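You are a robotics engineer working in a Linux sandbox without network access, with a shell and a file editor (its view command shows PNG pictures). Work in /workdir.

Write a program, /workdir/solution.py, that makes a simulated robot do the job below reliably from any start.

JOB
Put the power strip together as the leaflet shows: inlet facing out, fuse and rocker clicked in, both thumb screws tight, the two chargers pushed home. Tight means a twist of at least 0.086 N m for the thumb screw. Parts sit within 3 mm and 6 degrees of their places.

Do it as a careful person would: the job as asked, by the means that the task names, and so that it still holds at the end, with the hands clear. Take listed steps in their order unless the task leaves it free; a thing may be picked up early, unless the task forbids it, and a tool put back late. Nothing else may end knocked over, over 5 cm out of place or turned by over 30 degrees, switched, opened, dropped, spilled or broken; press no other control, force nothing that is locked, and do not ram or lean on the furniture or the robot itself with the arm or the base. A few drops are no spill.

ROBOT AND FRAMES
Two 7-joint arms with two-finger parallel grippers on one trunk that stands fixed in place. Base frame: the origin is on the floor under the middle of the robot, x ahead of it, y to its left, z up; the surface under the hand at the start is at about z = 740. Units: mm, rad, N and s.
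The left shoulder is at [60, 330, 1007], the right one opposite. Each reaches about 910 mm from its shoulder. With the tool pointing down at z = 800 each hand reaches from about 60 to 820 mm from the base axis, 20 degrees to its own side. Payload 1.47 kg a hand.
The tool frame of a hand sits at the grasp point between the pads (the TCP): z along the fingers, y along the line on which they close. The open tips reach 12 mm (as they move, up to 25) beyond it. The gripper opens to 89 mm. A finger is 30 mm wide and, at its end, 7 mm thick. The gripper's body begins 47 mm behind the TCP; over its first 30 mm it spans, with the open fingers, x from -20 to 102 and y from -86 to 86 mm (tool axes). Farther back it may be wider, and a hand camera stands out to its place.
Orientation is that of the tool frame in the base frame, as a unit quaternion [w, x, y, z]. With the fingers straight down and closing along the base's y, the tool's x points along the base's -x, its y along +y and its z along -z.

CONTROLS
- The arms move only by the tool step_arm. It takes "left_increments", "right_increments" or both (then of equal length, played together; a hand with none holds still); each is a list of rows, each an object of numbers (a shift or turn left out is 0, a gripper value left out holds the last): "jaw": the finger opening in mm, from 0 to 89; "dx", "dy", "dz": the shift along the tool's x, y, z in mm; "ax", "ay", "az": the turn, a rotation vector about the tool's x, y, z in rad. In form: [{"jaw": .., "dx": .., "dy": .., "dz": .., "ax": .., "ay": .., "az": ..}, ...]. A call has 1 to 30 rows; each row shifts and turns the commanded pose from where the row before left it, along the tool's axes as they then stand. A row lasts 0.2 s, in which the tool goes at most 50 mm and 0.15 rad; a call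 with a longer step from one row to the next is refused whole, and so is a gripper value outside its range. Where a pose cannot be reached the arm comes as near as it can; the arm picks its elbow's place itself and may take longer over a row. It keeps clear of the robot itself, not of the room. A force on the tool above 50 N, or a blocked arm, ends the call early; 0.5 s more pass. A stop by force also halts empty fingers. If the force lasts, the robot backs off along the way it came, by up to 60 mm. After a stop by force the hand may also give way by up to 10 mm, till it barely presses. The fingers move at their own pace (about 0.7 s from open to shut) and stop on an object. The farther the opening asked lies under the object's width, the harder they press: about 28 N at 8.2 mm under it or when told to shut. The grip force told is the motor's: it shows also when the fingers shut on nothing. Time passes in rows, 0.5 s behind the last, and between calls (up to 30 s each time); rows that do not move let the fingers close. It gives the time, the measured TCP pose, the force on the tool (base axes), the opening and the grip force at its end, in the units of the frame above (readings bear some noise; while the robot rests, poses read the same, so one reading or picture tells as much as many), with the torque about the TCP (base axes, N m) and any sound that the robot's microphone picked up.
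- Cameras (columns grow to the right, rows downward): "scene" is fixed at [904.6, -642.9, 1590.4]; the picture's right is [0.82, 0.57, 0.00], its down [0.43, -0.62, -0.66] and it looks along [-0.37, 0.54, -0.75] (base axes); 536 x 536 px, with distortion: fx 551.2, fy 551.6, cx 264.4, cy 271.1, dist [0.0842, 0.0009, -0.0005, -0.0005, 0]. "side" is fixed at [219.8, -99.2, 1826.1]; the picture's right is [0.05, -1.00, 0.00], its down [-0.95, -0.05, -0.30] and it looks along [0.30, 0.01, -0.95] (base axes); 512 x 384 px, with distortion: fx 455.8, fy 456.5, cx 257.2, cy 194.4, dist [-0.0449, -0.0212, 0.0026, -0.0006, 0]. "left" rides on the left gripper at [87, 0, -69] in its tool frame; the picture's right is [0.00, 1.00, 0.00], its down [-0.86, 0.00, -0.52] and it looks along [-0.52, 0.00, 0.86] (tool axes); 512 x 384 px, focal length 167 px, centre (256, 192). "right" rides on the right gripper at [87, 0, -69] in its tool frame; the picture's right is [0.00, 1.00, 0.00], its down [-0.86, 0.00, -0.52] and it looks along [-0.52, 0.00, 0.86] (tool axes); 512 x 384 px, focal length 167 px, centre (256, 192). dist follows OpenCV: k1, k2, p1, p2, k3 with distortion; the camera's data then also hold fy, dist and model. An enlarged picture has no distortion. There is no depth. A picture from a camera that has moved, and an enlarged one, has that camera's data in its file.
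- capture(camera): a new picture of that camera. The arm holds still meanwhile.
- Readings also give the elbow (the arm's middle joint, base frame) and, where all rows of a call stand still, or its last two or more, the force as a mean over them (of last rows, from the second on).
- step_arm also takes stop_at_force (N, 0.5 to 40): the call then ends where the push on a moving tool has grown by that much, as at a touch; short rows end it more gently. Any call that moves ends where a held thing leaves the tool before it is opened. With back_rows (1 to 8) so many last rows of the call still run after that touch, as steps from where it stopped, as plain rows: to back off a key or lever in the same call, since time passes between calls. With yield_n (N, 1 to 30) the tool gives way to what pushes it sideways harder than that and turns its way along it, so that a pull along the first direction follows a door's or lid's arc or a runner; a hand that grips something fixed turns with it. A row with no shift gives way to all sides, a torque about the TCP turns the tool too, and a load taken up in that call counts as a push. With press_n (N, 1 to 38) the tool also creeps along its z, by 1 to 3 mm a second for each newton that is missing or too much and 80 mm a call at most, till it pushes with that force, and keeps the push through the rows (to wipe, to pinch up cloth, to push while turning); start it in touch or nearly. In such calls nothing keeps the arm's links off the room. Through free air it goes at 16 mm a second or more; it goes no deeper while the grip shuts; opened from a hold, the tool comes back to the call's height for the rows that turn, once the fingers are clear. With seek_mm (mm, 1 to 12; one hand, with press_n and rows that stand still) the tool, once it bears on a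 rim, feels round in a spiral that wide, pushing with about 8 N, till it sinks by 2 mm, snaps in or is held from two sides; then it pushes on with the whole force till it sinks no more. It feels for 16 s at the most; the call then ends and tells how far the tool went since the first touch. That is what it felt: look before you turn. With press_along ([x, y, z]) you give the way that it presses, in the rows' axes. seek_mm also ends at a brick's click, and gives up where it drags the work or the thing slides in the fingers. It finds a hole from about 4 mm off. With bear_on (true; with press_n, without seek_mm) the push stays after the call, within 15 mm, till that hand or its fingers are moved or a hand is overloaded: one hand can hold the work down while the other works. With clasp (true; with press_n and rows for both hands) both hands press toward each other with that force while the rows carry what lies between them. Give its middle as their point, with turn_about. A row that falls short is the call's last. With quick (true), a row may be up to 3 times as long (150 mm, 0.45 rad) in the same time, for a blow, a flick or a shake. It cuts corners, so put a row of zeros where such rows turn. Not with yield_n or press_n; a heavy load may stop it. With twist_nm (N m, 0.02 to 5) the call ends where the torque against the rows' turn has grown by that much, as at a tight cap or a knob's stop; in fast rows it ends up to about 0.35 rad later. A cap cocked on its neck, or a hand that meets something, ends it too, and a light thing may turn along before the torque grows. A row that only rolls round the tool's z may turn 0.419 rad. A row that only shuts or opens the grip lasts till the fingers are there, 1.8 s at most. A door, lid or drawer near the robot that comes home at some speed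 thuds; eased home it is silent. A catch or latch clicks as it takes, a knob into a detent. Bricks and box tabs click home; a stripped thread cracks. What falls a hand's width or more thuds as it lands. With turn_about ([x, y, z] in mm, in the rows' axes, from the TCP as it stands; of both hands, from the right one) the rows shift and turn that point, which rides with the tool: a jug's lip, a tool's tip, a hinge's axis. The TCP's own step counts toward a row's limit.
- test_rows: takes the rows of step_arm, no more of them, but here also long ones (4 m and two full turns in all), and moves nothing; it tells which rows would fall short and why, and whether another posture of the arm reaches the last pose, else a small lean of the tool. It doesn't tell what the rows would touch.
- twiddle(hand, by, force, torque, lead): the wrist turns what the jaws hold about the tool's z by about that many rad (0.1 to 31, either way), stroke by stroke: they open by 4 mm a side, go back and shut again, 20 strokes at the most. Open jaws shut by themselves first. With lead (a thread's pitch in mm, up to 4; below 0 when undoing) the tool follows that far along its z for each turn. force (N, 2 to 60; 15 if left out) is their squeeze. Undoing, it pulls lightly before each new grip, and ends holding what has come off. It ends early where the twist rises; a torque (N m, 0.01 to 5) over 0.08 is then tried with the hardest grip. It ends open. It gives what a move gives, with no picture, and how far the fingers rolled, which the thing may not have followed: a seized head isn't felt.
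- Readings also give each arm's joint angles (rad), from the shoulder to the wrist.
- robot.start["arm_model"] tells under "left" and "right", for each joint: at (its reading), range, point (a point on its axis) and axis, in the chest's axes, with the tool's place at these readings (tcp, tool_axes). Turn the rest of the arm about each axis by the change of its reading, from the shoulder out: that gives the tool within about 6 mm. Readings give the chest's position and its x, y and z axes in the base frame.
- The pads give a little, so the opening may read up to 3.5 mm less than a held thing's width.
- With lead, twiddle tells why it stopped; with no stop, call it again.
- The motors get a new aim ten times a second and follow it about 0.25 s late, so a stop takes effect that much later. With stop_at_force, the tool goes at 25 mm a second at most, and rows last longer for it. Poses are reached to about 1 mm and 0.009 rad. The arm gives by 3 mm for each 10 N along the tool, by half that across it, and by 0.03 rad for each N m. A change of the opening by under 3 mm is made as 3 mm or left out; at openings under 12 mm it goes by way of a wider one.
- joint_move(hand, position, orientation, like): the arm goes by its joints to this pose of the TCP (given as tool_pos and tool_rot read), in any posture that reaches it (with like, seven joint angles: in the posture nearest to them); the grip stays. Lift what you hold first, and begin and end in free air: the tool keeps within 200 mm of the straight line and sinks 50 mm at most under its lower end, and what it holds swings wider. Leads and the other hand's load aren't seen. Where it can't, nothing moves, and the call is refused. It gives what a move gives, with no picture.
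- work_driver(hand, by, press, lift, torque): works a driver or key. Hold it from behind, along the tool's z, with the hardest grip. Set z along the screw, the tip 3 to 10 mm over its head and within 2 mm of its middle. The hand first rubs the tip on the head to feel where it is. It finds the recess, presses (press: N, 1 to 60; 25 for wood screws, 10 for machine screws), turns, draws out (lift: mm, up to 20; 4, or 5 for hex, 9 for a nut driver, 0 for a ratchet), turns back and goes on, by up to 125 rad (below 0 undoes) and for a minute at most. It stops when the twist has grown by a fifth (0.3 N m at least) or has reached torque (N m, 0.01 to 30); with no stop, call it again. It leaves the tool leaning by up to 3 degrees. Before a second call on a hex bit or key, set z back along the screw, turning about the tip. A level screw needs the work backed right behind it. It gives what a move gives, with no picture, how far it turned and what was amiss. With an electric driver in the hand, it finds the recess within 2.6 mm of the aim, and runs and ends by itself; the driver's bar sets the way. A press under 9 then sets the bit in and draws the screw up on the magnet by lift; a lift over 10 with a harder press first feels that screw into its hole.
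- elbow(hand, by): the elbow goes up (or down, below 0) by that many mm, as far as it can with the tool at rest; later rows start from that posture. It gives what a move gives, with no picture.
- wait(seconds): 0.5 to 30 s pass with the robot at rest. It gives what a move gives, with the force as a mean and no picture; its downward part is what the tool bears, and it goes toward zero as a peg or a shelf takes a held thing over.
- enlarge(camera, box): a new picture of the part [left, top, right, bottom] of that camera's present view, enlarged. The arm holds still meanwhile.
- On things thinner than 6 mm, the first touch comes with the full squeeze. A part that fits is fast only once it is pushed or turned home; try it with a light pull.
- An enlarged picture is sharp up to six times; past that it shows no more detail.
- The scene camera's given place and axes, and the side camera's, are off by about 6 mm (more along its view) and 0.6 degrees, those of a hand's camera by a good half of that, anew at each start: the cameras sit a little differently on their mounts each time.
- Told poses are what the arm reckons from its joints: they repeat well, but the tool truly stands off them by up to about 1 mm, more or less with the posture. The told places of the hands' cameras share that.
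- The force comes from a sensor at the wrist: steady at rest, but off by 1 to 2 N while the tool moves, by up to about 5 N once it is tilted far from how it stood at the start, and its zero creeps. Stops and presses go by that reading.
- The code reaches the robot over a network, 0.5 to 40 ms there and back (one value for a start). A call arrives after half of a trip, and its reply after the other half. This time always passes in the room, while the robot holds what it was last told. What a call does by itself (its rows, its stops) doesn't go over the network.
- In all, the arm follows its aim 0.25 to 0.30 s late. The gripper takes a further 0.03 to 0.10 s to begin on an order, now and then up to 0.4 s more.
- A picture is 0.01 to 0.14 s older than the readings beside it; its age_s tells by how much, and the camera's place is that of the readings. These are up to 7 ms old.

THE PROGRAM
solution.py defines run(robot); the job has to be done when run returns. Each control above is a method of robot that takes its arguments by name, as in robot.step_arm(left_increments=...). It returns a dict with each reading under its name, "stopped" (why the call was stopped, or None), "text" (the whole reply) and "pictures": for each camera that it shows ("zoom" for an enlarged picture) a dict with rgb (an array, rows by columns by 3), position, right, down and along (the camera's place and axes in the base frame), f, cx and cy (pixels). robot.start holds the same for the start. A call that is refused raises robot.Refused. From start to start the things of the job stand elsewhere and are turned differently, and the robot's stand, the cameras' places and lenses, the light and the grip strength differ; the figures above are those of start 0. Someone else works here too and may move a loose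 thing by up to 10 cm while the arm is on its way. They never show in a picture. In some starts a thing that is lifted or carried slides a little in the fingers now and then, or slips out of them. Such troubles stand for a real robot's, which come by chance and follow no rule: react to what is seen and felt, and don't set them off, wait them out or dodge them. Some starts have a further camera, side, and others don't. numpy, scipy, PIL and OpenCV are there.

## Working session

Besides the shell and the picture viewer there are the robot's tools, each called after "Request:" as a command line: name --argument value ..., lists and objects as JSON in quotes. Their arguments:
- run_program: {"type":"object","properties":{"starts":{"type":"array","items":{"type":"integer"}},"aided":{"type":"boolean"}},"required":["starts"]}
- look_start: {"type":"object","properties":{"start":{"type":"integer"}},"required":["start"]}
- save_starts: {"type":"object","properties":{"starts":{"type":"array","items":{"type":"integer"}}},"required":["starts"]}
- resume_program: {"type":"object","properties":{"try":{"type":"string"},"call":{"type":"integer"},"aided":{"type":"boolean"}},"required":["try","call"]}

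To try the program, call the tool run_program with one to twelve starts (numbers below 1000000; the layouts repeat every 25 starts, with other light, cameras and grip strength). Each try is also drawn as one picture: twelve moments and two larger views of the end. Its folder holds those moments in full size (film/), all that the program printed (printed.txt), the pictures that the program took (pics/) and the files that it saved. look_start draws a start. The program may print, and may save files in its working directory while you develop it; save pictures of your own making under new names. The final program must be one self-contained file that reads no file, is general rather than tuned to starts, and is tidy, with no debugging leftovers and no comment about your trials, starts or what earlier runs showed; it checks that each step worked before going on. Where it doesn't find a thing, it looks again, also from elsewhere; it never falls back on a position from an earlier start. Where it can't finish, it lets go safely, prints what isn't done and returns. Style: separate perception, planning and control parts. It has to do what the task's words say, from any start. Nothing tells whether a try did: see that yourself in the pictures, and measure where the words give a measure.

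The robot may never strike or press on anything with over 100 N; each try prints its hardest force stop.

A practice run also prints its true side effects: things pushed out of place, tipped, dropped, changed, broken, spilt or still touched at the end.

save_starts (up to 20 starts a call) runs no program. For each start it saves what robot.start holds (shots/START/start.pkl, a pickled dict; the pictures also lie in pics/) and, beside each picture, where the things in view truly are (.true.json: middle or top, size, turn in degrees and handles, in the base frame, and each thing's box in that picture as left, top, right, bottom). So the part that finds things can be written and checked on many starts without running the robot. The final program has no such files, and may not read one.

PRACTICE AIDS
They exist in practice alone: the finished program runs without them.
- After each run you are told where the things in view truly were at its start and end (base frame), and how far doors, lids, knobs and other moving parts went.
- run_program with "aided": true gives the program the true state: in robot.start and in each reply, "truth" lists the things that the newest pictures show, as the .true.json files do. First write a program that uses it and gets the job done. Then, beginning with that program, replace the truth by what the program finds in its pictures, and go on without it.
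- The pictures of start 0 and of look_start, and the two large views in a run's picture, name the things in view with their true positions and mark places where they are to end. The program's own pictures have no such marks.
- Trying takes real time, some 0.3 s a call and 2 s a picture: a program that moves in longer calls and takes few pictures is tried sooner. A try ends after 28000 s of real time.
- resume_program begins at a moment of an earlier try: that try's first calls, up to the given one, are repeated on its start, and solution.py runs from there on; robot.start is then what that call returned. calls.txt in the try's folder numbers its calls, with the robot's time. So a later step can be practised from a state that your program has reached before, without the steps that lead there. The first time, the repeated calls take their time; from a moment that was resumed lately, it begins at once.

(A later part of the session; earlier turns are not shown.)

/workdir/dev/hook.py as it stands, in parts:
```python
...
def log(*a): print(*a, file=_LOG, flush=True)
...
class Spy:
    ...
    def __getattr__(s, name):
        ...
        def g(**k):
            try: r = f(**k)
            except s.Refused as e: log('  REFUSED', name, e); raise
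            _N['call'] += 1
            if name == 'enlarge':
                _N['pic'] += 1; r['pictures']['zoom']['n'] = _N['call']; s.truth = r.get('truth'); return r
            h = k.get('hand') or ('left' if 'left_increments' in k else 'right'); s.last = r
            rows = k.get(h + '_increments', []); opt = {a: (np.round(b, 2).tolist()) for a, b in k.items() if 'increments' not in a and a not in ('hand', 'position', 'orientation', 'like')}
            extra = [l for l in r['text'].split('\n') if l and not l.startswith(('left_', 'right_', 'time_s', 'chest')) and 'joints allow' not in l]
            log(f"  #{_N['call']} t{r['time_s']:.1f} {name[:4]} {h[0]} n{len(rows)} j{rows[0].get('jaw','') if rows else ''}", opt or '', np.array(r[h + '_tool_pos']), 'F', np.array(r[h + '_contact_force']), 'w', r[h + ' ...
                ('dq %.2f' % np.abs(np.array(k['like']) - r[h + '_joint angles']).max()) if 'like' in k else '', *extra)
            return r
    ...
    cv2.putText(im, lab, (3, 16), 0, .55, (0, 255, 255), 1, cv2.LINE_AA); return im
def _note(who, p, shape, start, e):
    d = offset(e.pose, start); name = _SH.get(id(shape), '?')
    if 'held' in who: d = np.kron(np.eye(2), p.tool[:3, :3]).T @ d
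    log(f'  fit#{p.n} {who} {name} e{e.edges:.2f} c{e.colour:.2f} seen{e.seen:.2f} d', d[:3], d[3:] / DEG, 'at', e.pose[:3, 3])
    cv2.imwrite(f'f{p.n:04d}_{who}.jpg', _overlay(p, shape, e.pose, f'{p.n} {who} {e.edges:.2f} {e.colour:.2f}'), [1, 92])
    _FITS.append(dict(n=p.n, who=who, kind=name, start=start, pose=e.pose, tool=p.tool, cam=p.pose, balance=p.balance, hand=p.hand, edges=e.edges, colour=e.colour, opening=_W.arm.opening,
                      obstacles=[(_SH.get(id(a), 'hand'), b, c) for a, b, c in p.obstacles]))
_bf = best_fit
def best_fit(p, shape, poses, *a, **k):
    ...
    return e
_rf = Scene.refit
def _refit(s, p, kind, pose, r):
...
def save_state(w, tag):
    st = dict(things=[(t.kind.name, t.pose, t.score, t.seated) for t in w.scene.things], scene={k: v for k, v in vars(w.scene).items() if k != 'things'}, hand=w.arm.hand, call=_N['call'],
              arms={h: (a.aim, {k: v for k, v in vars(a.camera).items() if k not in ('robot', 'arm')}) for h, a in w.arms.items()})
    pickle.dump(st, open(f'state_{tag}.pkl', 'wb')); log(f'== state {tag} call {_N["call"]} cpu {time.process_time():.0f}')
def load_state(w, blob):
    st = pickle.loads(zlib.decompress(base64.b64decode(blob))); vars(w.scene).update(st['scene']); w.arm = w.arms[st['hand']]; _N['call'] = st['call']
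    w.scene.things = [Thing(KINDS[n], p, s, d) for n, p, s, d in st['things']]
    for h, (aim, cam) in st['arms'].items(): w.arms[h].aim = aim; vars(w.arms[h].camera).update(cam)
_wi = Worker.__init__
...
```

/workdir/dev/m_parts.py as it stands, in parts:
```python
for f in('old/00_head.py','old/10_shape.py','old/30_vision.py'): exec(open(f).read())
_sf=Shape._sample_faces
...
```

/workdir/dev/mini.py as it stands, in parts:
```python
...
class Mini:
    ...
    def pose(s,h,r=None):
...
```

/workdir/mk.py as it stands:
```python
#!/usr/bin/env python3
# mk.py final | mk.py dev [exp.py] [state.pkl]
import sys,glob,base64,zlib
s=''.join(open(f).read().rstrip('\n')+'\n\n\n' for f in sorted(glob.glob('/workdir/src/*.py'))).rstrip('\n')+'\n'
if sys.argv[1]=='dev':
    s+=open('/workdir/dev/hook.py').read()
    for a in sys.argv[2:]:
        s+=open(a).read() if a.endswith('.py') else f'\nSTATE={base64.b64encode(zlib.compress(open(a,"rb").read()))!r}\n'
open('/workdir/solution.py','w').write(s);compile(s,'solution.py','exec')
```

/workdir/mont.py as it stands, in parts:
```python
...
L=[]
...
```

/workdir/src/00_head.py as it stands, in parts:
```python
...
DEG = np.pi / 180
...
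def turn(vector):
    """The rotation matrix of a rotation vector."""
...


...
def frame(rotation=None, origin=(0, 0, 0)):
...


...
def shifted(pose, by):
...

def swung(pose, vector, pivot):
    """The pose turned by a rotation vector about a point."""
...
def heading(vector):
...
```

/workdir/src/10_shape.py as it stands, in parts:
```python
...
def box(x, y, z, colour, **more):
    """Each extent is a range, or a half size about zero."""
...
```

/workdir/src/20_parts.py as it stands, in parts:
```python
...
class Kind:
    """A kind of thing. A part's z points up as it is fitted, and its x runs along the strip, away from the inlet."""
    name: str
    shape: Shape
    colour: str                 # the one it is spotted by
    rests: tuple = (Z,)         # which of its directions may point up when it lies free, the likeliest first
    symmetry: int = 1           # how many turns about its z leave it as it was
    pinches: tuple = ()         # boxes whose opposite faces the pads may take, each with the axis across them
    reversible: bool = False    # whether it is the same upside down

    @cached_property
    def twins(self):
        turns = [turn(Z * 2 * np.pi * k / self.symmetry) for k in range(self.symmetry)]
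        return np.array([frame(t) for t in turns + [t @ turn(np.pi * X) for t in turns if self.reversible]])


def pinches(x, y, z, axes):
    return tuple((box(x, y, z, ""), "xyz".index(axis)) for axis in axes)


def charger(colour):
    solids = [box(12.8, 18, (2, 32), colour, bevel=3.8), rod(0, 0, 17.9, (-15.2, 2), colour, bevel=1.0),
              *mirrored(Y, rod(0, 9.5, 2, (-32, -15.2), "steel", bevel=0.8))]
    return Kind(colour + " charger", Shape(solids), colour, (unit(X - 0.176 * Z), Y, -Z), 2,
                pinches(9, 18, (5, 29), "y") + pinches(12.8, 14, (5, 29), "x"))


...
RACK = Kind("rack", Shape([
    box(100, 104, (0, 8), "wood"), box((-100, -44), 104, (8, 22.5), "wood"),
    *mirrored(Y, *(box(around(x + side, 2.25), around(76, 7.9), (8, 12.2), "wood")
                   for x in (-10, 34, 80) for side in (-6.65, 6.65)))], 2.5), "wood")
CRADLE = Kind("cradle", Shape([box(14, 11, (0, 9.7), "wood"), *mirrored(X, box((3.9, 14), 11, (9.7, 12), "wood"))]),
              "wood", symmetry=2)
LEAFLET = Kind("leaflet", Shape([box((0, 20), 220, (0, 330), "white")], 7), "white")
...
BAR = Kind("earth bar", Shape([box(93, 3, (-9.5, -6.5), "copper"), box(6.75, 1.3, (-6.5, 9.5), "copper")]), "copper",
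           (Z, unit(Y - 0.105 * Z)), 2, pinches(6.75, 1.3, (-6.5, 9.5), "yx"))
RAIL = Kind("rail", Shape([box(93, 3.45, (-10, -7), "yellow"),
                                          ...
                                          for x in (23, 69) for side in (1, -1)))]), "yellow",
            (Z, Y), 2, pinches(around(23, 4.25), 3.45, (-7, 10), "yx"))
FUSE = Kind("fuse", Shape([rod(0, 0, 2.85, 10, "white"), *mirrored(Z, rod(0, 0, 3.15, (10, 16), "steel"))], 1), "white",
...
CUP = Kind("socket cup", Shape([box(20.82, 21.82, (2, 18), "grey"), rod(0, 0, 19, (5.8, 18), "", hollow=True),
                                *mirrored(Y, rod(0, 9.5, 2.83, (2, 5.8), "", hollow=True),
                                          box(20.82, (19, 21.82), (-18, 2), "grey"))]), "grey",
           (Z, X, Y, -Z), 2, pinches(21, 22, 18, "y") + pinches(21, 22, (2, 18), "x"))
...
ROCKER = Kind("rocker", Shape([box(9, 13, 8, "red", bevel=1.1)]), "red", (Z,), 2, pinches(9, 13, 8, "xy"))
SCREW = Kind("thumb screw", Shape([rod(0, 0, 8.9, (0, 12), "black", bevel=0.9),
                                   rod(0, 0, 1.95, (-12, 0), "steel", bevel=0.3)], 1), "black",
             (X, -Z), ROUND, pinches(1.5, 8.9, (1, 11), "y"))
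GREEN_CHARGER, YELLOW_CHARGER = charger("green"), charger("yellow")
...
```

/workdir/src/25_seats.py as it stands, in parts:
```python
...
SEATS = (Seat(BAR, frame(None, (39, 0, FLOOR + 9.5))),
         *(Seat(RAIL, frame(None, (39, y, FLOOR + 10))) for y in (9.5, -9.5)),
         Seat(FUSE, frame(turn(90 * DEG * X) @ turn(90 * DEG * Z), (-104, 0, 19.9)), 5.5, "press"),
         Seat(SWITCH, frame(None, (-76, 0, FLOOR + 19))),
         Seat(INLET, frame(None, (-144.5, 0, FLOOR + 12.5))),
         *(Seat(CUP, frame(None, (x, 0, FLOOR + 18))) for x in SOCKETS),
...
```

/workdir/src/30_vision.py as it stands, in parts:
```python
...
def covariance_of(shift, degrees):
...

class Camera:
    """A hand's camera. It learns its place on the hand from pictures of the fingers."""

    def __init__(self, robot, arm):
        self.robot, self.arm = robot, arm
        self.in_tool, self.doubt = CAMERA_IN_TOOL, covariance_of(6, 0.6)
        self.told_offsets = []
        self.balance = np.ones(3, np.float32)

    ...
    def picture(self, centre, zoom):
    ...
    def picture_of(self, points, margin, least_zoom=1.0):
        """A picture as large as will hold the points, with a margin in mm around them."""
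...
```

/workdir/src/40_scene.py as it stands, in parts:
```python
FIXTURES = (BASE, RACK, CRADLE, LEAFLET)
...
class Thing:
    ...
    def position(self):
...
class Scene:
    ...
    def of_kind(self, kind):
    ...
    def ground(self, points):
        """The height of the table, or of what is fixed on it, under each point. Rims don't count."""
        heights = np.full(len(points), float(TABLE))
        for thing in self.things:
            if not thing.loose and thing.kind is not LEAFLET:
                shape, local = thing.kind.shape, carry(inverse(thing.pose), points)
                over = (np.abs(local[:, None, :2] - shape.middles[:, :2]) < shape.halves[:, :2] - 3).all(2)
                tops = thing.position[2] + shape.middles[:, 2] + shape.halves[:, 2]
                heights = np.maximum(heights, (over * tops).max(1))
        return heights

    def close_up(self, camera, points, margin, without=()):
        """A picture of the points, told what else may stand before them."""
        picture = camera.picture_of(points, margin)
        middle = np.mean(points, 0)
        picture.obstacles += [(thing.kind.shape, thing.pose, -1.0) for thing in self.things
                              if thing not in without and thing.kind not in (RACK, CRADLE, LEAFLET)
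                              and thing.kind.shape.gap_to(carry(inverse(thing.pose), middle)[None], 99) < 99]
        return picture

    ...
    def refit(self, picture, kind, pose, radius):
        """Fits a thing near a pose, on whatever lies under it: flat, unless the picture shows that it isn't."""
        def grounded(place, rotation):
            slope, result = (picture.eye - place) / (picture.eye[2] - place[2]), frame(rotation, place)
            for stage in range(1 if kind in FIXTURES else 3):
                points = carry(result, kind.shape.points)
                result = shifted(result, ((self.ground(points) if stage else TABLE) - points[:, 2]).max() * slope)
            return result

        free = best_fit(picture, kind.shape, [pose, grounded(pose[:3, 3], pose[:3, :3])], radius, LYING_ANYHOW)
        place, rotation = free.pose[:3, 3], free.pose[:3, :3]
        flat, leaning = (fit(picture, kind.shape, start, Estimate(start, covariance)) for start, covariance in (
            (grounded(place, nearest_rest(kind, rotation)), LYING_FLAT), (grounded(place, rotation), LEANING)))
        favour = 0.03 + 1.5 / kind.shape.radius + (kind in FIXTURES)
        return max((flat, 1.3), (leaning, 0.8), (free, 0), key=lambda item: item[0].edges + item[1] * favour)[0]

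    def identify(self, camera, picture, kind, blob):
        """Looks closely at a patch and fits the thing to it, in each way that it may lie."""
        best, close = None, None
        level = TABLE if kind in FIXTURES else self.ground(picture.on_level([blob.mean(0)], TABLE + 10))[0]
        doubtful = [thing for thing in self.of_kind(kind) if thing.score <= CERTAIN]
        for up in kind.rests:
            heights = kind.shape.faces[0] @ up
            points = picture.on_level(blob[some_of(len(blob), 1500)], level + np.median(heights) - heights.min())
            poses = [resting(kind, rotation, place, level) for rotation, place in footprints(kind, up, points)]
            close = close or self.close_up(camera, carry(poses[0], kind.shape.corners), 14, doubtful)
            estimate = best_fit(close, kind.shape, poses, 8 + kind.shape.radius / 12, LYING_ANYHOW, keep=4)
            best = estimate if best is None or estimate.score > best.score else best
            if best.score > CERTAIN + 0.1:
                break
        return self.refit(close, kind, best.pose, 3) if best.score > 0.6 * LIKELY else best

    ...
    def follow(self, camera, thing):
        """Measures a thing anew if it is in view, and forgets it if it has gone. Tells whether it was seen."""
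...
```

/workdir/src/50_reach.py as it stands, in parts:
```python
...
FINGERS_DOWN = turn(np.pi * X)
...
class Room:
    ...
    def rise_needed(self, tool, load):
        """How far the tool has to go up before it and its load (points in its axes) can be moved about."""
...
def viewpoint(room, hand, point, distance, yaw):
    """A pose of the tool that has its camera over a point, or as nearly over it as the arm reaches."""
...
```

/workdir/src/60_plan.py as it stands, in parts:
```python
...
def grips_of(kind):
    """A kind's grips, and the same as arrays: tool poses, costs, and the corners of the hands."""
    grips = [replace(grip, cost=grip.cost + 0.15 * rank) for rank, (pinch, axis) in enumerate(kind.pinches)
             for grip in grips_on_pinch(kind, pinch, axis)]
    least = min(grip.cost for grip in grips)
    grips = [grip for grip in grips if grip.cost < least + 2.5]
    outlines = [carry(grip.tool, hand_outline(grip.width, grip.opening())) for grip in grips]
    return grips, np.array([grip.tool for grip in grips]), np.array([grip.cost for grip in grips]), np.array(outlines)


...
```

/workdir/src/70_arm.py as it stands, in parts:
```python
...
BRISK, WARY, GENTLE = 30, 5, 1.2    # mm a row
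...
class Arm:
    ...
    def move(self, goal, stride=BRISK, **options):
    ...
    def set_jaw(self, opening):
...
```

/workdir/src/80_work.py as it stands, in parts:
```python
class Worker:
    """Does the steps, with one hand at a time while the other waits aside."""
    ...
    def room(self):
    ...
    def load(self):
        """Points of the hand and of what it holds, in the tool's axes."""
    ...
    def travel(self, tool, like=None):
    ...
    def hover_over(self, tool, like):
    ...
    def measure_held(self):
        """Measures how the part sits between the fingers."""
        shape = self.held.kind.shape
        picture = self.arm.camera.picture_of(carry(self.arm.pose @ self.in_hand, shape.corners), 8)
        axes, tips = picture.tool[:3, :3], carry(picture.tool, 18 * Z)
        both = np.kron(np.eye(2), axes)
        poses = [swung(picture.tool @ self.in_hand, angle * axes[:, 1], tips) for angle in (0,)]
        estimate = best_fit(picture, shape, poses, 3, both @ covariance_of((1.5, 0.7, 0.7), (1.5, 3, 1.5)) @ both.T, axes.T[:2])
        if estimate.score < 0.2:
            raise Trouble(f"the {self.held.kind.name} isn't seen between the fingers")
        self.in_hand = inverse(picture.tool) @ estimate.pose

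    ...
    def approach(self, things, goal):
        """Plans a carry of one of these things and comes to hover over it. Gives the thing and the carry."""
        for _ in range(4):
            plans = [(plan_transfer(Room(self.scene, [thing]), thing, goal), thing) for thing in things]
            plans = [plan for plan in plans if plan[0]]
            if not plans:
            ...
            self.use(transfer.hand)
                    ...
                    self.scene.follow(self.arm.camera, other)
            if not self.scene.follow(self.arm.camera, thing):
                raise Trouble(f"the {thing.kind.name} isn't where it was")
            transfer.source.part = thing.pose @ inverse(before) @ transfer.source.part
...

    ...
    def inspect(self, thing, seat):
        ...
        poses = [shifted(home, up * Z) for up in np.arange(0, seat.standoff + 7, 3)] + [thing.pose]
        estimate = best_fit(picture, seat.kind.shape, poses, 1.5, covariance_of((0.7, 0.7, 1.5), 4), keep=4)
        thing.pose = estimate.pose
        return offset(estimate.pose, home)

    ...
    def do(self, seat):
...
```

View /workdir/v/a.png

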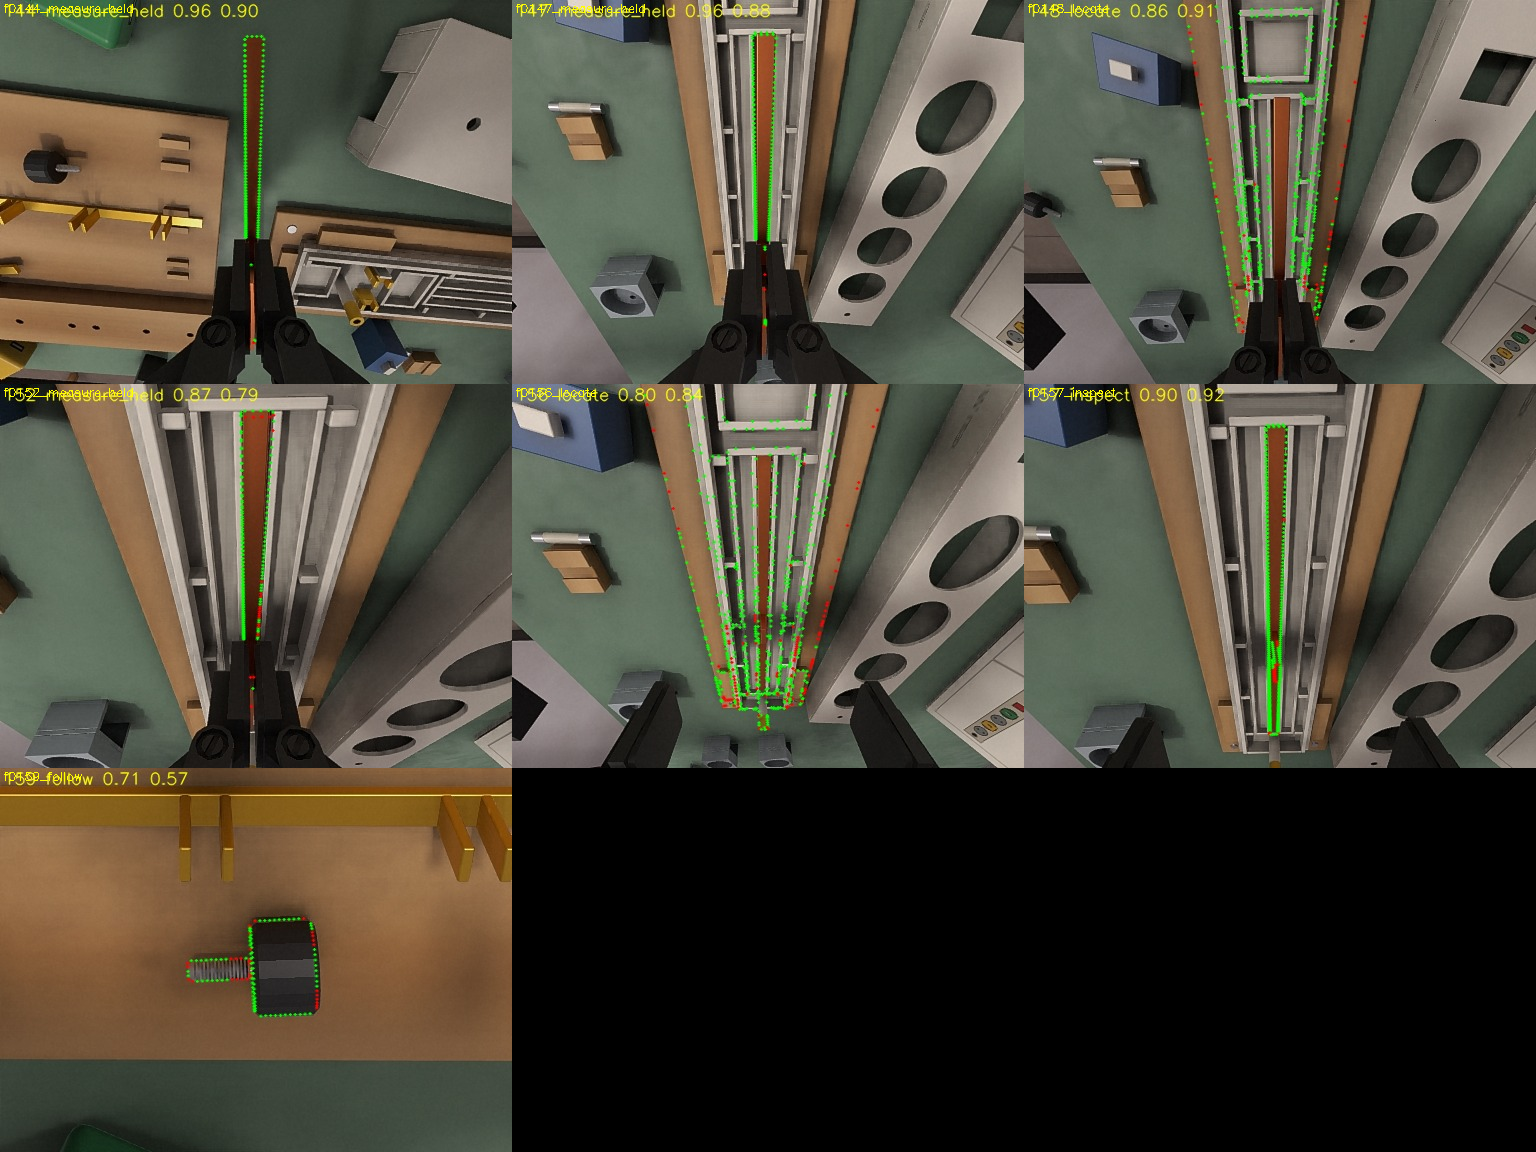

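```bash
cd /workdir && cat > dev/ed.py <<'E'
def sub(p,a,b):
    p='/workdir/src/'+p if '/' not in p else p;s=open(p).read();assert s.count(a)==1,(p,s.count(a),a);open(p,'w').write(s.replace(a,b))
def between(p,a,b,new):
    p='/workdir/src/'+p if '/' not in p else p;s=open(p).read();i=s.index(a);j=s.index(b,i+1) if b else len(s);open(p,'w').write(s[:i]+new+s[j:])
E
python3 - <<'E'
exec(open('/workdir/dev/ed.py').read())
sub('20_parts.py','(-6.5, 9.5), "yx")','(-6.5, 9.5), "xy", 1.5)')
sub('20_parts.py','(-7, 10), "yx")','(-7, 10), "xy", 1.5)')
between('20_parts.py','def pinches(','def charger','''def pinches(x, y, z, axes, drawback=0.1):
    """Boxes whose opposite faces the pads may take, each with the axis across them and a cost; the last axis is worst."""
    return tuple((box(x, y, z, ""), "xyz".index(axis), drawback * (axis == axes[-1])) for axis in axes)


''')
sub('20_parts.py','pinches: tuple = ()         # boxes whose opposite faces the pads may take, each with the axis across them','pinches: tuple = ()')
sub('60_plan.py','''grip.cost + 0.15 * rank) for rank, (pinch, axis) in enumerate(kind.pinches)''','''grip.cost + drawback) for pinch, axis, drawback in kind.pinches''')
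sub('40_scene.py','thing.kind not in (RACK, CRADLE, LEAFLET)','thing.kind is not LEAFLET')
sub('30_vision.py','class Camera:','''def plainest(margin, *estimates):
    """The best of some fits, given from the most expected to the least: each has to beat the one before by a margin."""
    return estimates[np.argmax([estimate.edges - margin * rank for rank, estimate in enumerate(estimates)])]


class Camera:''')
between('40_scene.py','        favour = 0.03','    def identify','''        return flat if kind in FIXTURES else plainest(0.02 + 1 / kind.shape.radius, flat, leaning, free)

''')
between('80_work.py','        poses = [swung(picture.tool @ self.in_hand','        if estimate.score < 0.2','''        poses = [swung(picture.tool @ self.in_hand, angle * DEG * axes[:, 1], tips) for angle in (0, 5, -5, 10, -10, 16, -16)]
        firm, slid = (both @ covariance_of(*doubts) @ both.T
                      for doubts in (((0.6, 0.5, 0.2), (0.5, 0.15, 0.7)), ((1, 0.5, 1), (0.5, 2, 0.7))))
        estimate = plainest(0.06, best_fit(picture, shape, poses[:1], 1.5, firm, axes.T[:2]),
                            best_fit(picture, shape, poses, 8, slid, axes.T[::2]))
''')
between('80_work.py','        estimate = best_fit(picture, seat.kind.shape, poses, 1.5','        thing.pose = estimate.pose','''        estimate = plainest(0.06, best_fit(picture, seat.kind.shape, [home], 1, covariance_of((0.7, 0.7, 0.2), (0.1, 0.1, 2))),
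                            best_fit(picture, seat.kind.shape, poses, 1.5, covariance_of(0.7, 2), keep=4))
''')
sub('80_work.py','''            if not self.scene.follow(self.arm.camera, thing):
                raise''','''            if not self.scene.follow(self.arm.camera, thing) and thing in self.scene.things:
                self.travel(viewpoint(self.room(), self.arm.hand, thing.position, 220, heading(self.arm.pose[:3, 0])))
                self.scene.follow(self.arm.camera, thing)
                self.hover_over(transfer.source.part @ grip.tool, transfer.source.joints)
            if thing not in self.scene.things:
                raise''')
between('dev/hook.py','_bf = best_fit','_rf = Scene','''_bf = best_fit; _pl = plainest
def best_fit(p, shape, poses, *a, **k):
    e = _bf(p, shape, poses, *a, **k); who = sys._getframe(1).f_code.co_name; e.src = (p, shape, poses[0])
    if who == 'locate': _note(who, p, shape, poses[0], e)
    return e
def plainest(m, *es):
    e = _pl(m, *es); who = sys._getframe(1).f_code.co_name
    if who != 'refit': _note(who.replace('measure_', ''), *es[0].src, e, '/'.join(f'{a.edges:.2f}' for a in es))
    return e
''')
sub('dev/hook.py','def _note(who, p, shape, start, e):',"def _note(who, p, shape, start, e, more=''):")
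sub('dev/hook.py',"'at', e.pose[:3, 3])","'at', e.pose[:3, 3], more)")
sub('dev/hook.py',"            log(f\"  #{_N['call']}","            extra = [l.split('; the commanded')[0].replace('the force on the tool changed by as much as was asked', 'force') for l in extra]\n            log(f\"  #{_N['call']}")
sub('dev/hook.py',"    for h, (aim, cam) in st['arms']","    global FIRST; FIRST = st.get('tag')\n    for h, (aim, cam) in st['arms']")
sub('dev/hook.py',"hand=w.arm.hand, call=","tag=tag, hand=w.arm.hand, call=")
E
cat > exp/res.py <<'E'
def main(robot):
    w=Worker(robot);load_state(w,STATE)
    for seat in SEATS[FIRST or 3:]: w.do(seat)
E
./mk.py dev exp/res.py runs/009_start1017/state_3.pkl
```

```text
(no output)
```

Request:
resume_program --try "009_start1017" --call 201

```text
start 1017: the program ran to its end; ended at 557 s after 225 calls; force stops 0; side effects: ps screw1 is still touched; picture: runs/010_start1017/film.png
truly, at the start (base frame, mm): copper earth bar middle [577.0, 17.0, 749.0], turned 7.0 degrees; brass contact rail middle [569.0, 140.0, 758.0], turned -90.0 degrees; brass contact rail middle [492.0, 270.0, 756.0], turned -76.0 degrees; mains inlet middle [371.0, 95.0, 752.0], turned 70.0 degrees; switch block middle [461.0, -113.0, 759.0], turned -105.0 degrees; socket cup middle [411.0, -624.0, 758.0], turned 81.0 degrees; socket cup middle [415.0, -317.0, 758.0], turned 4.0 degrees; socket cup middle [556.0, -485.0, 758.0], turned 18.0 degrees; socket cup middle [470.0, -486.0, 758.0], turned -167.0 degrees; strip cover middle [634.0, -194.0, 756.0], turned -98.0 degrees; cartridge fuse middle [419.0, -162.0, 743.0], turned -93.0 degrees; red rocker middle [402.0, -57.0, 748.0], turned -106.0 degrees; thumb screw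 middle [601.0, 126.0, 757.0], turned -87.0 degrees; thumb screw middle [348.0, -196.0, 749.0], turned -33.0 degrees; green charger middle [688.0, 109.0, 758.0], turned -112.0 degrees; yellow charger middle [389.0, 242.0, 758.0], turned -55.0 degrees
truly, at the end (base frame, mm): copper earth bar middle [536.0, -220.0, 762.0], turned 90.0 degrees; brass contact rail middle [545.0, -219.0, 763.0], turned 90.0 degrees; brass contact rail middle [526.0, -220.0, 763.0], turned -90.0 degrees; mains inlet middle [536.0, -36.0, 765.0], turned -90.0 degrees; switch block middle [535.0, -104.0, 772.0], turned -90.0 degrees; socket cup middle [536.0, -288.0, 771.0], turned -90.0 degrees; socket cup middle [536.0, -150.0, 771.0], turned 90.0 degrees; socket cup middle [536.0, -243.0, 771.0], turned 90.0 degrees; socket cup middle [536.0, -196.0, 771.0], turned -90.0 degrees; strip cover middle [536.0, -180.0, 775.0], turned -90.0 degrees; cartridge fuse middle [536.0, -76.0, 768.0], turned -89.0 degrees; red rocker middle [535.0, -104.0, 794.0], turned -89.0 degrees; thumb screw middle [601.0, 126.0, 787.0], turned 17.0 degrees; thumb screw middle [348.0, -196.0, 749.0], turned -33.0 degrees; green charger middle [688.0, 109.0, 758.0], turned -112.0 degrees; yellow charger middle [389.0, 242.0, 758.0], turned -55.0 degrees
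s.tolist(),
                       orientation=np.roll(Rotation.from_matrix(tools[-1, :3, :3]).as_quat(), 1).tolist())
  File "solution.py", line 1300, in _call
    raise Trouble(f"a move was refused: {refusal}") from None
<run_path>.Trouble: a move was refused: it found no way there; nothing moved
```

```bash
cd /workdir; L=runs/010_start1017/log.txt; sed -n '/state 3 /,/state 4 /p' $L | grep -v -E 'locate|>>   off' | cut -c1-190; echo; sed -n '/state 4 /,/state 11 /p' $L | grep -E 'STEP|high|seek|inspect|cover' | cut -c1-150; sed -n '/state 11 /,/Trace/p' $L | grep -E 'state|fit|plan|pressed|high|stopped|REF|sound' | cut -c1-190
```

```text
== state 3 call 201 cpu 1
STEP 3 fuse
 plan fuse [ 419.88 -162.4   743.11] 13.1s ('left', 'w', 32.0, 'lean', 0, 0, 'cost', 3.68, True, array([-0.  ,  0.  , 22.25]))
  #202 t212.4 join l n0 j  [ 419.7 -162.6  815.5] F [ 0.1  0.2 -0.2] w 88.7 0.0 dq 0.03
  fit#203 follow switch block e0.88 c0.87 seen1.00 d [-0.26 -0.25  0.16] [0.09 0.05 0.19] at [ 460.76 -113.24  759.28] 
  fit#204 follow fuse e0.61 c0.65 seen0.67 d [-0.34  1.38 -0.04] [-0.   -0.01 -2.58] at [ 419.54 -161.02  743.06] 
  #205 t214.3 step l n2 j46.0  [ 420.1 -162.7  815.5] F [-0.2  0.2 -0.3] w 45.9 0.0 
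  #206 t215.0 step l n1 j  [ 420.  -160.9  815.4] F [-0.2  0.1 -0.4] w 45.9 0.0 
  #207 t217.6 step l n10 j {'stop_at_force': 5} [ 419.7 -160.9  767.3] F [-0.2  0.  -0.1] w 45.9 0.0 
  #208 t220.2 step l n11 j {'stop_at_force': 3} [ 419.9 -161.   763.3] F [-0.3  0.   0.1] w 45.9 0.4  stopped in row 10 (left hand): force
  #209 t220.9 step l n1 j  [ 420.  -160.9  764.4] F [-0.4  0.  -0.4] w 45.9 0.0 
  #210 t222.1 step l n2 j0.0  [ 420.  -161.2  764.9] F [0.2 0.2 1.9] w 32.0 27.4 
  #211 t223.7 step l n5 j  [ 419.7 -160.7  801.8] F [-0.3  0.  -0.5] w 32.0 28.4 
  fit#212 held fuse e0.75 c0.88 seen0.82 d [ 0.24 -0.04 -0.03] [-0.04 -0.    0.14] at [ 419.9  -160.25  779.3 ] 0.75/0.75
  #213 t225.6 join l n0 j  [ 420.1 -160.8  841.2] F [-0.3  0.2 -0.3] w 32.0 27.8 dq 0.01
  #214 t226.6 join l n0 j  [533.1 -76.1 837.9] F [-0.1 -0.2 -0.4] w 32.0 28.1 dq 0.01
  fit#215 held fuse e0.72 c1.00 seen0.82 d [-0.02  0.01 -0.04] [ 0.02  0.   -0.04] at [533.52 -75.11 815.25] 0.72/0.73
  #217 t229.4 step l n5 j  [534.8 -74.8 816.3] F [-0.2  0.2 -0.3] w 32.0 27.7 
  #218 t235.0 step l n22 j {'stop_at_force': 3.5} [535.3 -74.4 791.9] F [ 0.  -0.3  0.4] w 32.0 28.3  stopped in row 22 (left hand): force
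>>   high -1.89
  fit#219 held fuse e0.63 c0.88 seen0.82 d [-0.04 -0.01 -0.05] [ 0.14 -0.   -0.1 ] at [535.81 -74.25 769.43] 0.63/0.63
  #220 t236.1 step l n1 j37.0  [535.3 -74.4 791.8] F [-0.2  0.1 -0.2] w 36.7 0.0 
  #221 t237.9 step l n6 j  [535.1 -74.1 836.5] F [-0.2  0.2 -0.6] w 36.7 0.1 
  #222 t239.5 step l n3 j89.0  [535.1 -74.1 836.4] F [-0.2  0.2 -0.4] w 88.4 0.0 
  fit#224 inspect fuse e0.53 c1.00 seen1.00 d [ 0.74 -0.05  3.54] [0.   0.44 0.36] at [535.69 -74.27 769.78] 0.27/0.53
  #226 t241.8 join l n0 j  [535.3 -74.5 843.9] F [-0.2  0.  -0.4] w 88.4 0.1 dq 0.01
  #228 t244.0 step l n4 j0.0  [535.2 -74.2 843.9] F [-0.3  0.2 -0.3] w 0.0 20.7 
  #229 t246.1 step l n8 j {'stop_at_force': 5} [534.5 -74.1 806.4] F [-0.3  0.4 -0.1] w 0.0 21.4 
  #230 t249.1 step l n24 j {'stop_at_force': 4} [534.8 -74.6 797.1] F [-0.3  0.2  0. ] w 0.0 20.3  stopped in row 12 (left hand): force
>>   pressed 4 3.59
  #231 t251.2 step l n16 j {'stop_at_force': 10} [535.1 -74.9 796.7] F [-0.2  0.5  0.6] w 0.0 21.5  stopped in row 8 (left hand): force
>>   pressed 10 3.19
  #232 t254.5 step l n16 j {'stop_at_force': 20} [534.9 -74.6 795.4] F [-0.8  0.6  1.9] w 0.0 21.0  stopped in row 14 (left hand): force
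>>   pressed 20 1.89
  #233 t258.1 step l n15 j {'stop_at_force': 30} [534.6 -74.8 794.3] F [-12.    9.2  26.1] w 0.0 22.2 
>>   pressed 30 0.79
  #234 t258.9 step l n1 j {'stop_at_force': 40} [534.6 -74.8 794.3] F [-12.    9.2  26.1] w 0.0 21.5 
>>   pressed 40 0.79
  #235 t260.8 step l n6 j  [534.6 -74.  823.4] F [-0.2  0.4 -0.4] w 0.0 21.7 
  #236 t262.8 step l n4 j89.0  [534.6 -74.  823.4] F [-0.3  0.4 -0.4] w 88.7 0.1 
  fit#238 inspect fuse e0.61 c0.82 seen0.96 d [ 0.47 -0.43  1.8 ] [-0.02 -1.69  3.3 ] at [536.21 -75.24 767.96] 0.55/0.61
== state 4 call 238 cpu 19

STEP 4 switch block
>>   high -0.35
  fit#257 inspect switch block e0.90 c0.95 seen0.84 d [ 0.36 -0.66  0.17] [-0.05 -0.02 -0.08] at [ 535.98 -103.16  771.48] 0.90/0.90
STEP 5 inlet
>>   high -0.06
  fit#277 inspect inlet e0.76 c0.85 seen0.95 d [0.31 0.3  0.22] [ 0.07 -0.02  0.15] at [536.27 -33.89 765.33] 0.76/0.81
STEP 6 socket cup
>>   high -0.37
  fit#299 inspect socket cup e0.78 c0.82 seen0.96 d [ 0.23  0.41 -0.19] [-0.05 -0.    0.14] at [ 536.4  -149.9   771.16] 0.78/0.82
STEP 7 socket cup
>>   high -0.68
  fit#320 inspect socket cup e0.89 c0.94 seen0.69 d [ 0.29  0.53 -0.22] [-0.01 -0.01  0.03] at [ 536.02 -195.28  771.11] 0.89/0.91
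STEP 8 socket cup
>>   high -0.85
  fit#341 inspect socket cup e0.83 c0.93 seen0.72 d [ 0.32  0.24 -0.07] [-0.05  0.01  0.2 ] at [ 536.39 -242.6   771.13] 0.83/0.84
STEP 9 socket cup
>>   high -0.47
  fit#361 inspect socket cup e0.84 c0.97 seen0.70 d [ 0.29 -0.18 -0.18] [-0.02  0.01  0.06] at [ 536.13 -288.36  771.26] 0.84/0.84
STEP 10 cover
 plan cover [ 636.06 -193.97  756.34] 1.9s ('right', 'w', 58.0, 'lean', 0, 0, 'cost', 0.92, True, array([ 0.  ,  0.  , 15.21]))
  fit#363 follow cover e0.92 c0.95 seen0.87 d [-1.29 -0.66  0.18] [-0.01 -0.03  0.04] at [ 634.77 -194.63  756.53] 
  fit#369 held cover e0.86 c0.95 seen0.50 d [ 0.41  0.   -0.21] [-0.22 -0.05 -0.05] at [ 635.31 -194.13  798.24] 0.86/0.86
  fit#372 held cover e0.83 c0.96 seen0.50 d [-0.08 -0.   -0.05] [-0.1  -0.02  0.06] at [ 536.77 -180.85  831.61] 0.83/0.83
>>   high -0.95
  fit#376 held cover e0.83 c0.92 seen0.50 d [ 0.12 -0.08 -0.04] [ 0.12 -0.05  0.04] at [ 536.01 -179.91  775.45] 0.83/0.84
  fit#381 inspect cover e0.93 c0.99 seen0.84 d [ 1.3   2.28 -0.46] [ 0.07  0.01 -0.15] at [ 536.42 -179.81  776.37] 0.93/0.92
== state 11 call 381 cpu 51
 plan rocker [402.29 -56.21 747.97] 2.1s ('left', 'w', 18.0, 'lean', 0, 0, 'cost', 1.1, True, array([-0.  ,  0.  , 25.46]))
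  fit#385 follow rocker e0.95 c0.74 seen1.00 d [-0.64  0.39 -0.81] [-0.    0.01  0.09] at [401.65 -55.82 747.16] 
  fit#391 held rocker e0.99 c1.00 seen0.38 d [ 0.37 -0.04 -0.  ] [-0.06  0.    0.11] at [402.04 -55.75 777.53] 0.99/0.98
  fit#394 held rocker e0.97 c1.00 seen0.38 d [ 0.21  0.01 -0.15] [-0.01 -0.04  0.01] at [ 535.16 -105.86  828.82] 0.97/0.98
  fit#395 locate cover e0.81 c0.99 seen0.46 d [-1.05  0.68 -1.42] [-0.1   0.02  0.  ] at [ 535.36 -179.14  774.94] 
  #397 t509.4 step l n9 j {'stop_at_force': 3.5} [ 534.9 -103.4  819.3] F [-0.2  0.3  0.2] w 18.0 27.4  stopped in row 9 (left hand): force
>>   high -2.53
  fit#398 held rocker e0.98 c1.00 seen0.32 d [ 1.51 -0.01 -3.65] [-0.04 16.06  0.06] at [ 536.89 -103.26  797.56] 0.53/0.98
  fit#402 locate cover e0.81 c0.72 seen0.49 d [ 0.07 -0.35 -0.26] [-0.1  -0.    0.03] at [ 535.44 -179.49  774.68] 
  fit#403 inspect rocker e0.94 c0.61 seen0.77 d [-1.    0.04  0.28] [ 0.01 -0.   -0.02] at [ 534.31 -103.44  792.42] 0.94/0.95
  fit#404 locate cover e0.81 c0.99 seen0.49 d [-0.07  0.05 -0.04] [-0.05  0.    0.03] at [ 535.37 -179.44  774.64] 
  fit#406 locate cover e0.81 c0.97 seen0.46 d [0.2  0.36 0.07] [ 0.04 -0.   -0.04] at [ 535.58 -179.08  774.71] 
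  #409 t524.0 step l n23 j {'stop_at_force': 4} [ 535.8 -103.4  826.4] F [-0.2  0.5  0.5] w 0.0 22.3  stopped in row 13 (left hand): force
>>   pressed 4 1.99
  #410 t526.3 step l n15 j {'stop_at_force': 10} [ 536.3 -103.3  826.4] F [0.1 0.1 0.7] w 0.0 21.4  stopped in row 9 (left hand): force
>>   pressed 10 1.99
  #411 t530.1 step l n15 j {'stop_at_force': 20} [ 536.2 -103.9  826.3] F [-0.2  0.5  2. ] w 0.0 22.4  stopped in row 15 (left hand): force
>>   pressed 20 1.89
>>   pressed 30 0.99
>>   pressed 40 0.99
  fit#416 locate cover e0.84 c0.97 seen0.45 d [-0.28  0.01 -0.06] [0.04 0.04 0.11] at [ 535.29 -179.07  774.65] 
  fit#417 inspect rocker e0.96 c1.00 seen0.53 d [-1.29  0.72 -0.03] [ 0.   -0.    0.84] at [ 533.77 -102.35  792.1 ] 0.96/0.95
== state 12 call 417 cpu 56
 plan thumb screw [602.22 126.39 756.35] 2.4s ('left', 'w', 17.8, 'lean', 60, 30, 'cost', 4.47, True, array([-8.  ,  0.  , 27.55]))
 plan thumb screw [ 348.34 -195.8   749.43] 3.7s ('right', 'w', 17.8, 'lean', 64, 30, 'cost', 4.55, True, array([-8.  ,  0.  , 25.55]))
  fit#419 follow thumb screw e0.77 c0.64 seen1.00 d [-1.38  0.94 -0.17] [-0.13 -0.01 -0.24] at [600.84 127.34 756.18] 
  fit#425 held thumb screw e0.87 c0.72 seen0.81 d [-1.38 -0.01  1.8 ] [-0.43  0.72  0.5 ] at [601.14 126.54 782.94] 0.79/0.87
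  REFUSED joint_move it found no way there; nothing moved
```

```bash
cd /workdir; L=runs/010_start1017/log.txt; grep -E '^  #' $L | sed -E 's/.* w [0-9.-]+ [0-9.-]+ +//' | sed -E 's/[0-9.]+/N/g' | sort | uniq -c; grep -E '#(39[6-9]|41[2-4]) ' $L; R=runs/010_start1017; ls $R | grep -v jpg | tr '\n' ' '; python3 mont.py v/a.png 3 1 $R/f0224* $R/f0238* $R/f0398* $R/f0403* $R/f0417* $R/f0425*
```

```text
    104 
     30 dq N
     11 stopped in row N (left hand): force
      5 stopped in row N (right hand): force
  #396 t506.8 step l n6 j  [ 534.7 -103.   828.5] F [-0.2  0.2 -0.2] w 18.0 28.4 
  #397 t509.4 step l n9 j {'stop_at_force': 3.5} [ 534.9 -103.4  819.3] F [-0.2  0.3  0.2] w 18.0 27.4  stopped in row 9 (left hand): force
  fit#398 held rocker e0.98 c1.00 seen0.32 d [ 1.51 -0.01 -3.65] [-0.04 16.06  0.06] at [ 536.89 -103.26  797.56] 0.53/0.98
  #399 t510.5 step l n1 j23.0  [ 534.8 -103.4  819.3] F [-0.1  0.3 -0.2] w 22.8 0.1 
  #412 t533.7 step l n15 j {'stop_at_force': 30} [ 536.5 -104.5  825.4] F [-3.8  2.8 20.6] w 0.0 22.3 
  #413 t534.4 step l n1 j {'stop_at_force': 40} [ 536.5 -104.6  825.4] F [-3.5  2.6 20.5] w 0.0 21.8 
  #414 t536.4 step l n6 j  [ 534.1 -101.9  854.2] F [ 0.   0.3 -0.1] w 0.0 22.4 
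calls.txt film film.png fits.pkl log.txt pics printed.txt solution.py state_10.pkl state_11.pkl state_12.pkl state_3.pkl state_4.pkl state_5.pkl state_6.pkl state_7.pkl state_8.pkl state_9.pkl state_end.pkl 
```

View /workdir/v/a.png

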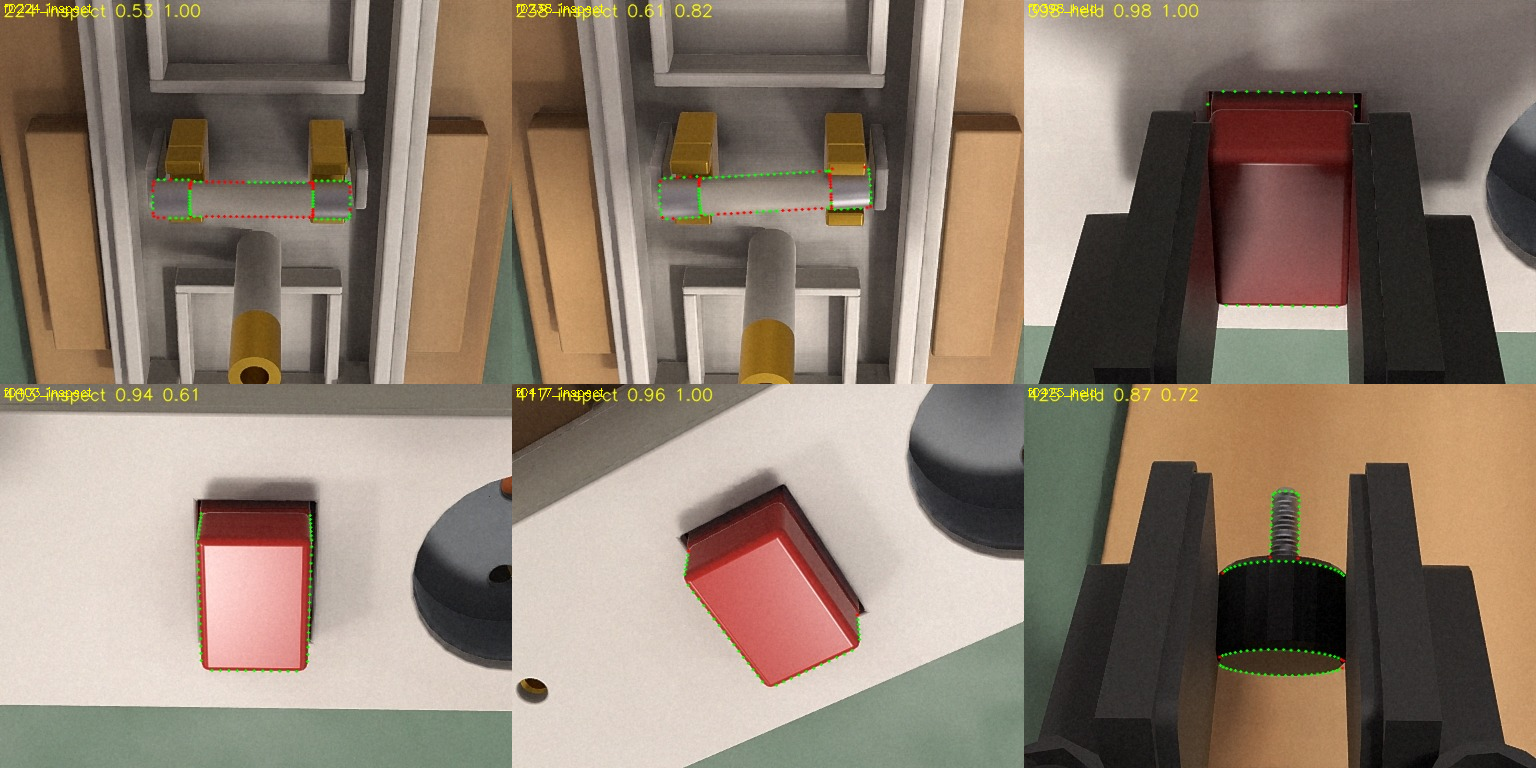

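```bash
cd /workdir && cat > exp/e6.py <<'E'
def tr(robot,name):
    t=robot.truth; t=t['things'] if isinstance(t,dict) else t
    log('  TRUTH',[{k:v for k,v in a.items() if k not in('box','size')} for a in t or [] if name in a['name']])
def main(robot):
    w=Worker(robot);load_state(w,STATE);arm=w.arm;arm.aim=shifted(arm.pose,-15.8*Z);_N['call']=234
    log({k:(v if k not in('pictures','arm_model','truth','text') else '..') for k,v in robot.start.items() if not k.startswith('right')})
    P=arm.pose.copy()
    for i in range(4):
        r=arm.move(shifted(arm.aim,-2.5*Z),GENTLE)
    arm.move(shifted(P,30*Z),WARY);arm.set_jaw(89)
    pt=np.array([535.5,-75,766])
    arm.camera.picture_of([pt],25);tr(robot,'fuse')
    def around_(pt,m,views):
        for yaw,lean in views:
            T=frame(turn(yaw*DEG*Z)@FINGERS_DOWN@turn(lean*DEG*Y));T=shifted(T,pt-T[:3,:3]@[15,0,45]);T=shifted(T,w.room().rise_needed(T,w.load())*Z)
            try: w.travel(T)
            except Trouble as e: log(e);continue
            p=arm.camera.picture_of([pt],m);_FITS.append(dict(n=p.n,who='view',tool=p.tool,cam=p.pose,balance=p.balance,pt=pt))
    V=((90,0),(0,0),(-90,0),(0,30),(45,-25))
    around_(pt,25,V)
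    for K,m in((ROCKER,22),(SCREW,20),(YELLOW_CHARGER,40),(CUP,36)):
        around_(max(w.scene.of_kind(K),key=lambda t:t.position[1]).position,m,V)
E
./mk.py dev exp/e6.py runs/009_start1017/state_3.pkl
```

```text
(no output)
```

Request:
resume_program --try "010_start1017" --call 234 --aided true

```text
start 1017: the program ran to its end; ended at 338 s after 62 calls; force stops 0; side effects: none; picture: runs/011_start1017/film.png
truly, at the start (base frame, mm): copper earth bar middle [577.0, 17.0, 749.0], turned 7.0 degrees; brass contact rail middle [569.0, 140.0, 758.0], turned -90.0 degrees; brass contact rail middle [492.0, 270.0, 756.0], turned -76.0 degrees; mains inlet middle [371.0, 95.0, 752.0], turned 70.0 degrees; switch block middle [461.0, -113.0, 759.0], turned -105.0 degrees; socket cup middle [411.0, -624.0, 758.0], turned 81.0 degrees; socket cup middle [415.0, -317.0, 758.0], turned 4.0 degrees; socket cup middle [556.0, -485.0, 758.0], turned 18.0 degrees; socket cup middle [470.0, -486.0, 758.0], turned -167.0 degrees; strip cover middle [634.0, -194.0, 756.0], turned -98.0 degrees; cartridge fuse middle [419.0, -162.0, 743.0], turned -93.0 degrees; red rocker middle [402.0, -57.0, 748.0], turned -106.0 degrees; thumb screw middle [601.0, 126.0, 757.0], turned -87.0 degrees; thumb screw middle [348.0, -196.0, 749.0], turned -33.0 degrees; green charger middle [688.0, 109.0, 758.0], turned -112.0 degrees; yellow charger middle [389.0, 242.0, 758.0], turned -55.0 degrees
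truly, at the end (base frame, mm): copper earth bar middle [535.0, -219.0, 762.0], turned 90.0 degrees; brass contact rail middle [545.0, -219.0, 763.0], turned 90.0 degrees; brass contact rail middle [526.0, -219.0, 763.0], turned -90.0 degrees; mains inlet middle [371.0, 95.0, 752.0], turned 70.0 degrees; switch block middle [461.0, -113.0, 759.0], turned -105.0 degrees; socket cup middle [411.0, -624.0, 758.0], turned 81.0 degrees; socket cup middle [415.0, -317.0, 758.0], turned 4.0 degrees; socket cup middle [556.0, -485.0, 758.0], turned 18.0 degrees; socket cup middle [470.0, -486.0, 758.0], turned -167.0 degrees; strip cover middle [634.0, -194.0, 756.0], turned -98.0 degrees; cartridge fuse middle [536.0, -76.0, 768.0], turned -89.0 degrees; red rocker middle [402.0, -57.0, 748.0], turned -106.0 degrees; thumb screw middle [601.0, 126.0, 757.0], turned -87.0 degrees; thumb screw middle [348.0, -196.0, 749.0], turned -33.0 degrees; green charger middle [688.0, 109.0, 758.0], turned -112.0 degrees; yellow charger middle [389.0, 242.0, 758.0], turned -55.0 degrees
```

```bash
cd /workdir; R=runs/011_start1017; head -9 $R/log.txt | cut -c1-900; grep -v '^  #' $R/log.txt | tail -n +3 | cut -c1-200; python3 mont.py v/a.png 3 1 $(ls $R/pics/*zoom.png | head -6)
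```

```text
{'stopped': None, 'text': '..', 'time_s': 258.9, 'left_tool_pos': [534.7, -74.8, 794.3], 'left_tool_rot': [0.003, -0.706, 0.708, -0.001], 'left_contact_force': [-12.0, 9.2, 26.1], 'left_mean force': [-11.94, 9.17, 26.04], 'left_ft_torque': [0.13, 0.17, 0.03], 'left_grip_width': 0.0, 'left_finger_force': 21.7, 'left_joint angles': [0.665, 0.717, 0.054, 1.527, -0.051, 0.897, -0.834], 'left_elbow': [240.9, 184.9, 1192.9], "left joints allow a turn about the tool's z of": [2.618, -4.363], 'chest position': [-0.6, 0.0, 1006.9], 'chest axes': [[1.0, 0.0, 0.0007], [0.0, 1.0, -0.0003], [-0.0007, 0.0003, 1.0]], 'truth': '..', 'pictures': '..', 'arm_model': '..'}
  #235 t260.0 step l n3 j  [534.7 -74.9 794.2] F [-14.5  11.3  31. ] w 0.0 22.0 
  #236 t261.2 step l n3 j  [534.8 -74.9 794.2] F [-16.   12.7  34.4] w 0.0 22.4 
  #237 t262.3 step l n3 j  [534.8 -75.  794.1] F [-17.6  14.   37.5] w 0.0 21.9 
  #238 t263.5 step l n3 j  [534.8 -75.  794.1] F [-19.9  16.3  42.6] w 0.0 21.8 
  #239 t266.5 step l n12 j  [535.1 -74.1 823.2] F [-0.3  0.3 -0.3] w 0.0 21.1 
  #240 t268.4 step l n4 j89.0  [535.1 -74.1 823.3] F [-0.4  0.4 -0.2] w 88.7 0.0 
  TRUTH [{'name': 'cartridge fuse', 'centre': [536.0, -76.0, 768.0], 'yaw': -89.0, 'tilt': 9, 'foot_top_z': [763.0, 773.0]}]
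  #242 t273.8 join l n0 j  [535.6 -90.2 811.5] F [-0.4  0.6 -0.2] w 88.7 0.0 dq 0.03
  REFUSED joint_move it found no way there; nothing moved
a move was refused: it found no way there; nothing moved
no free way was found for the arm
no free way was found for the arm
no free way was found for the arm
== state end call 295 cpu 4
```

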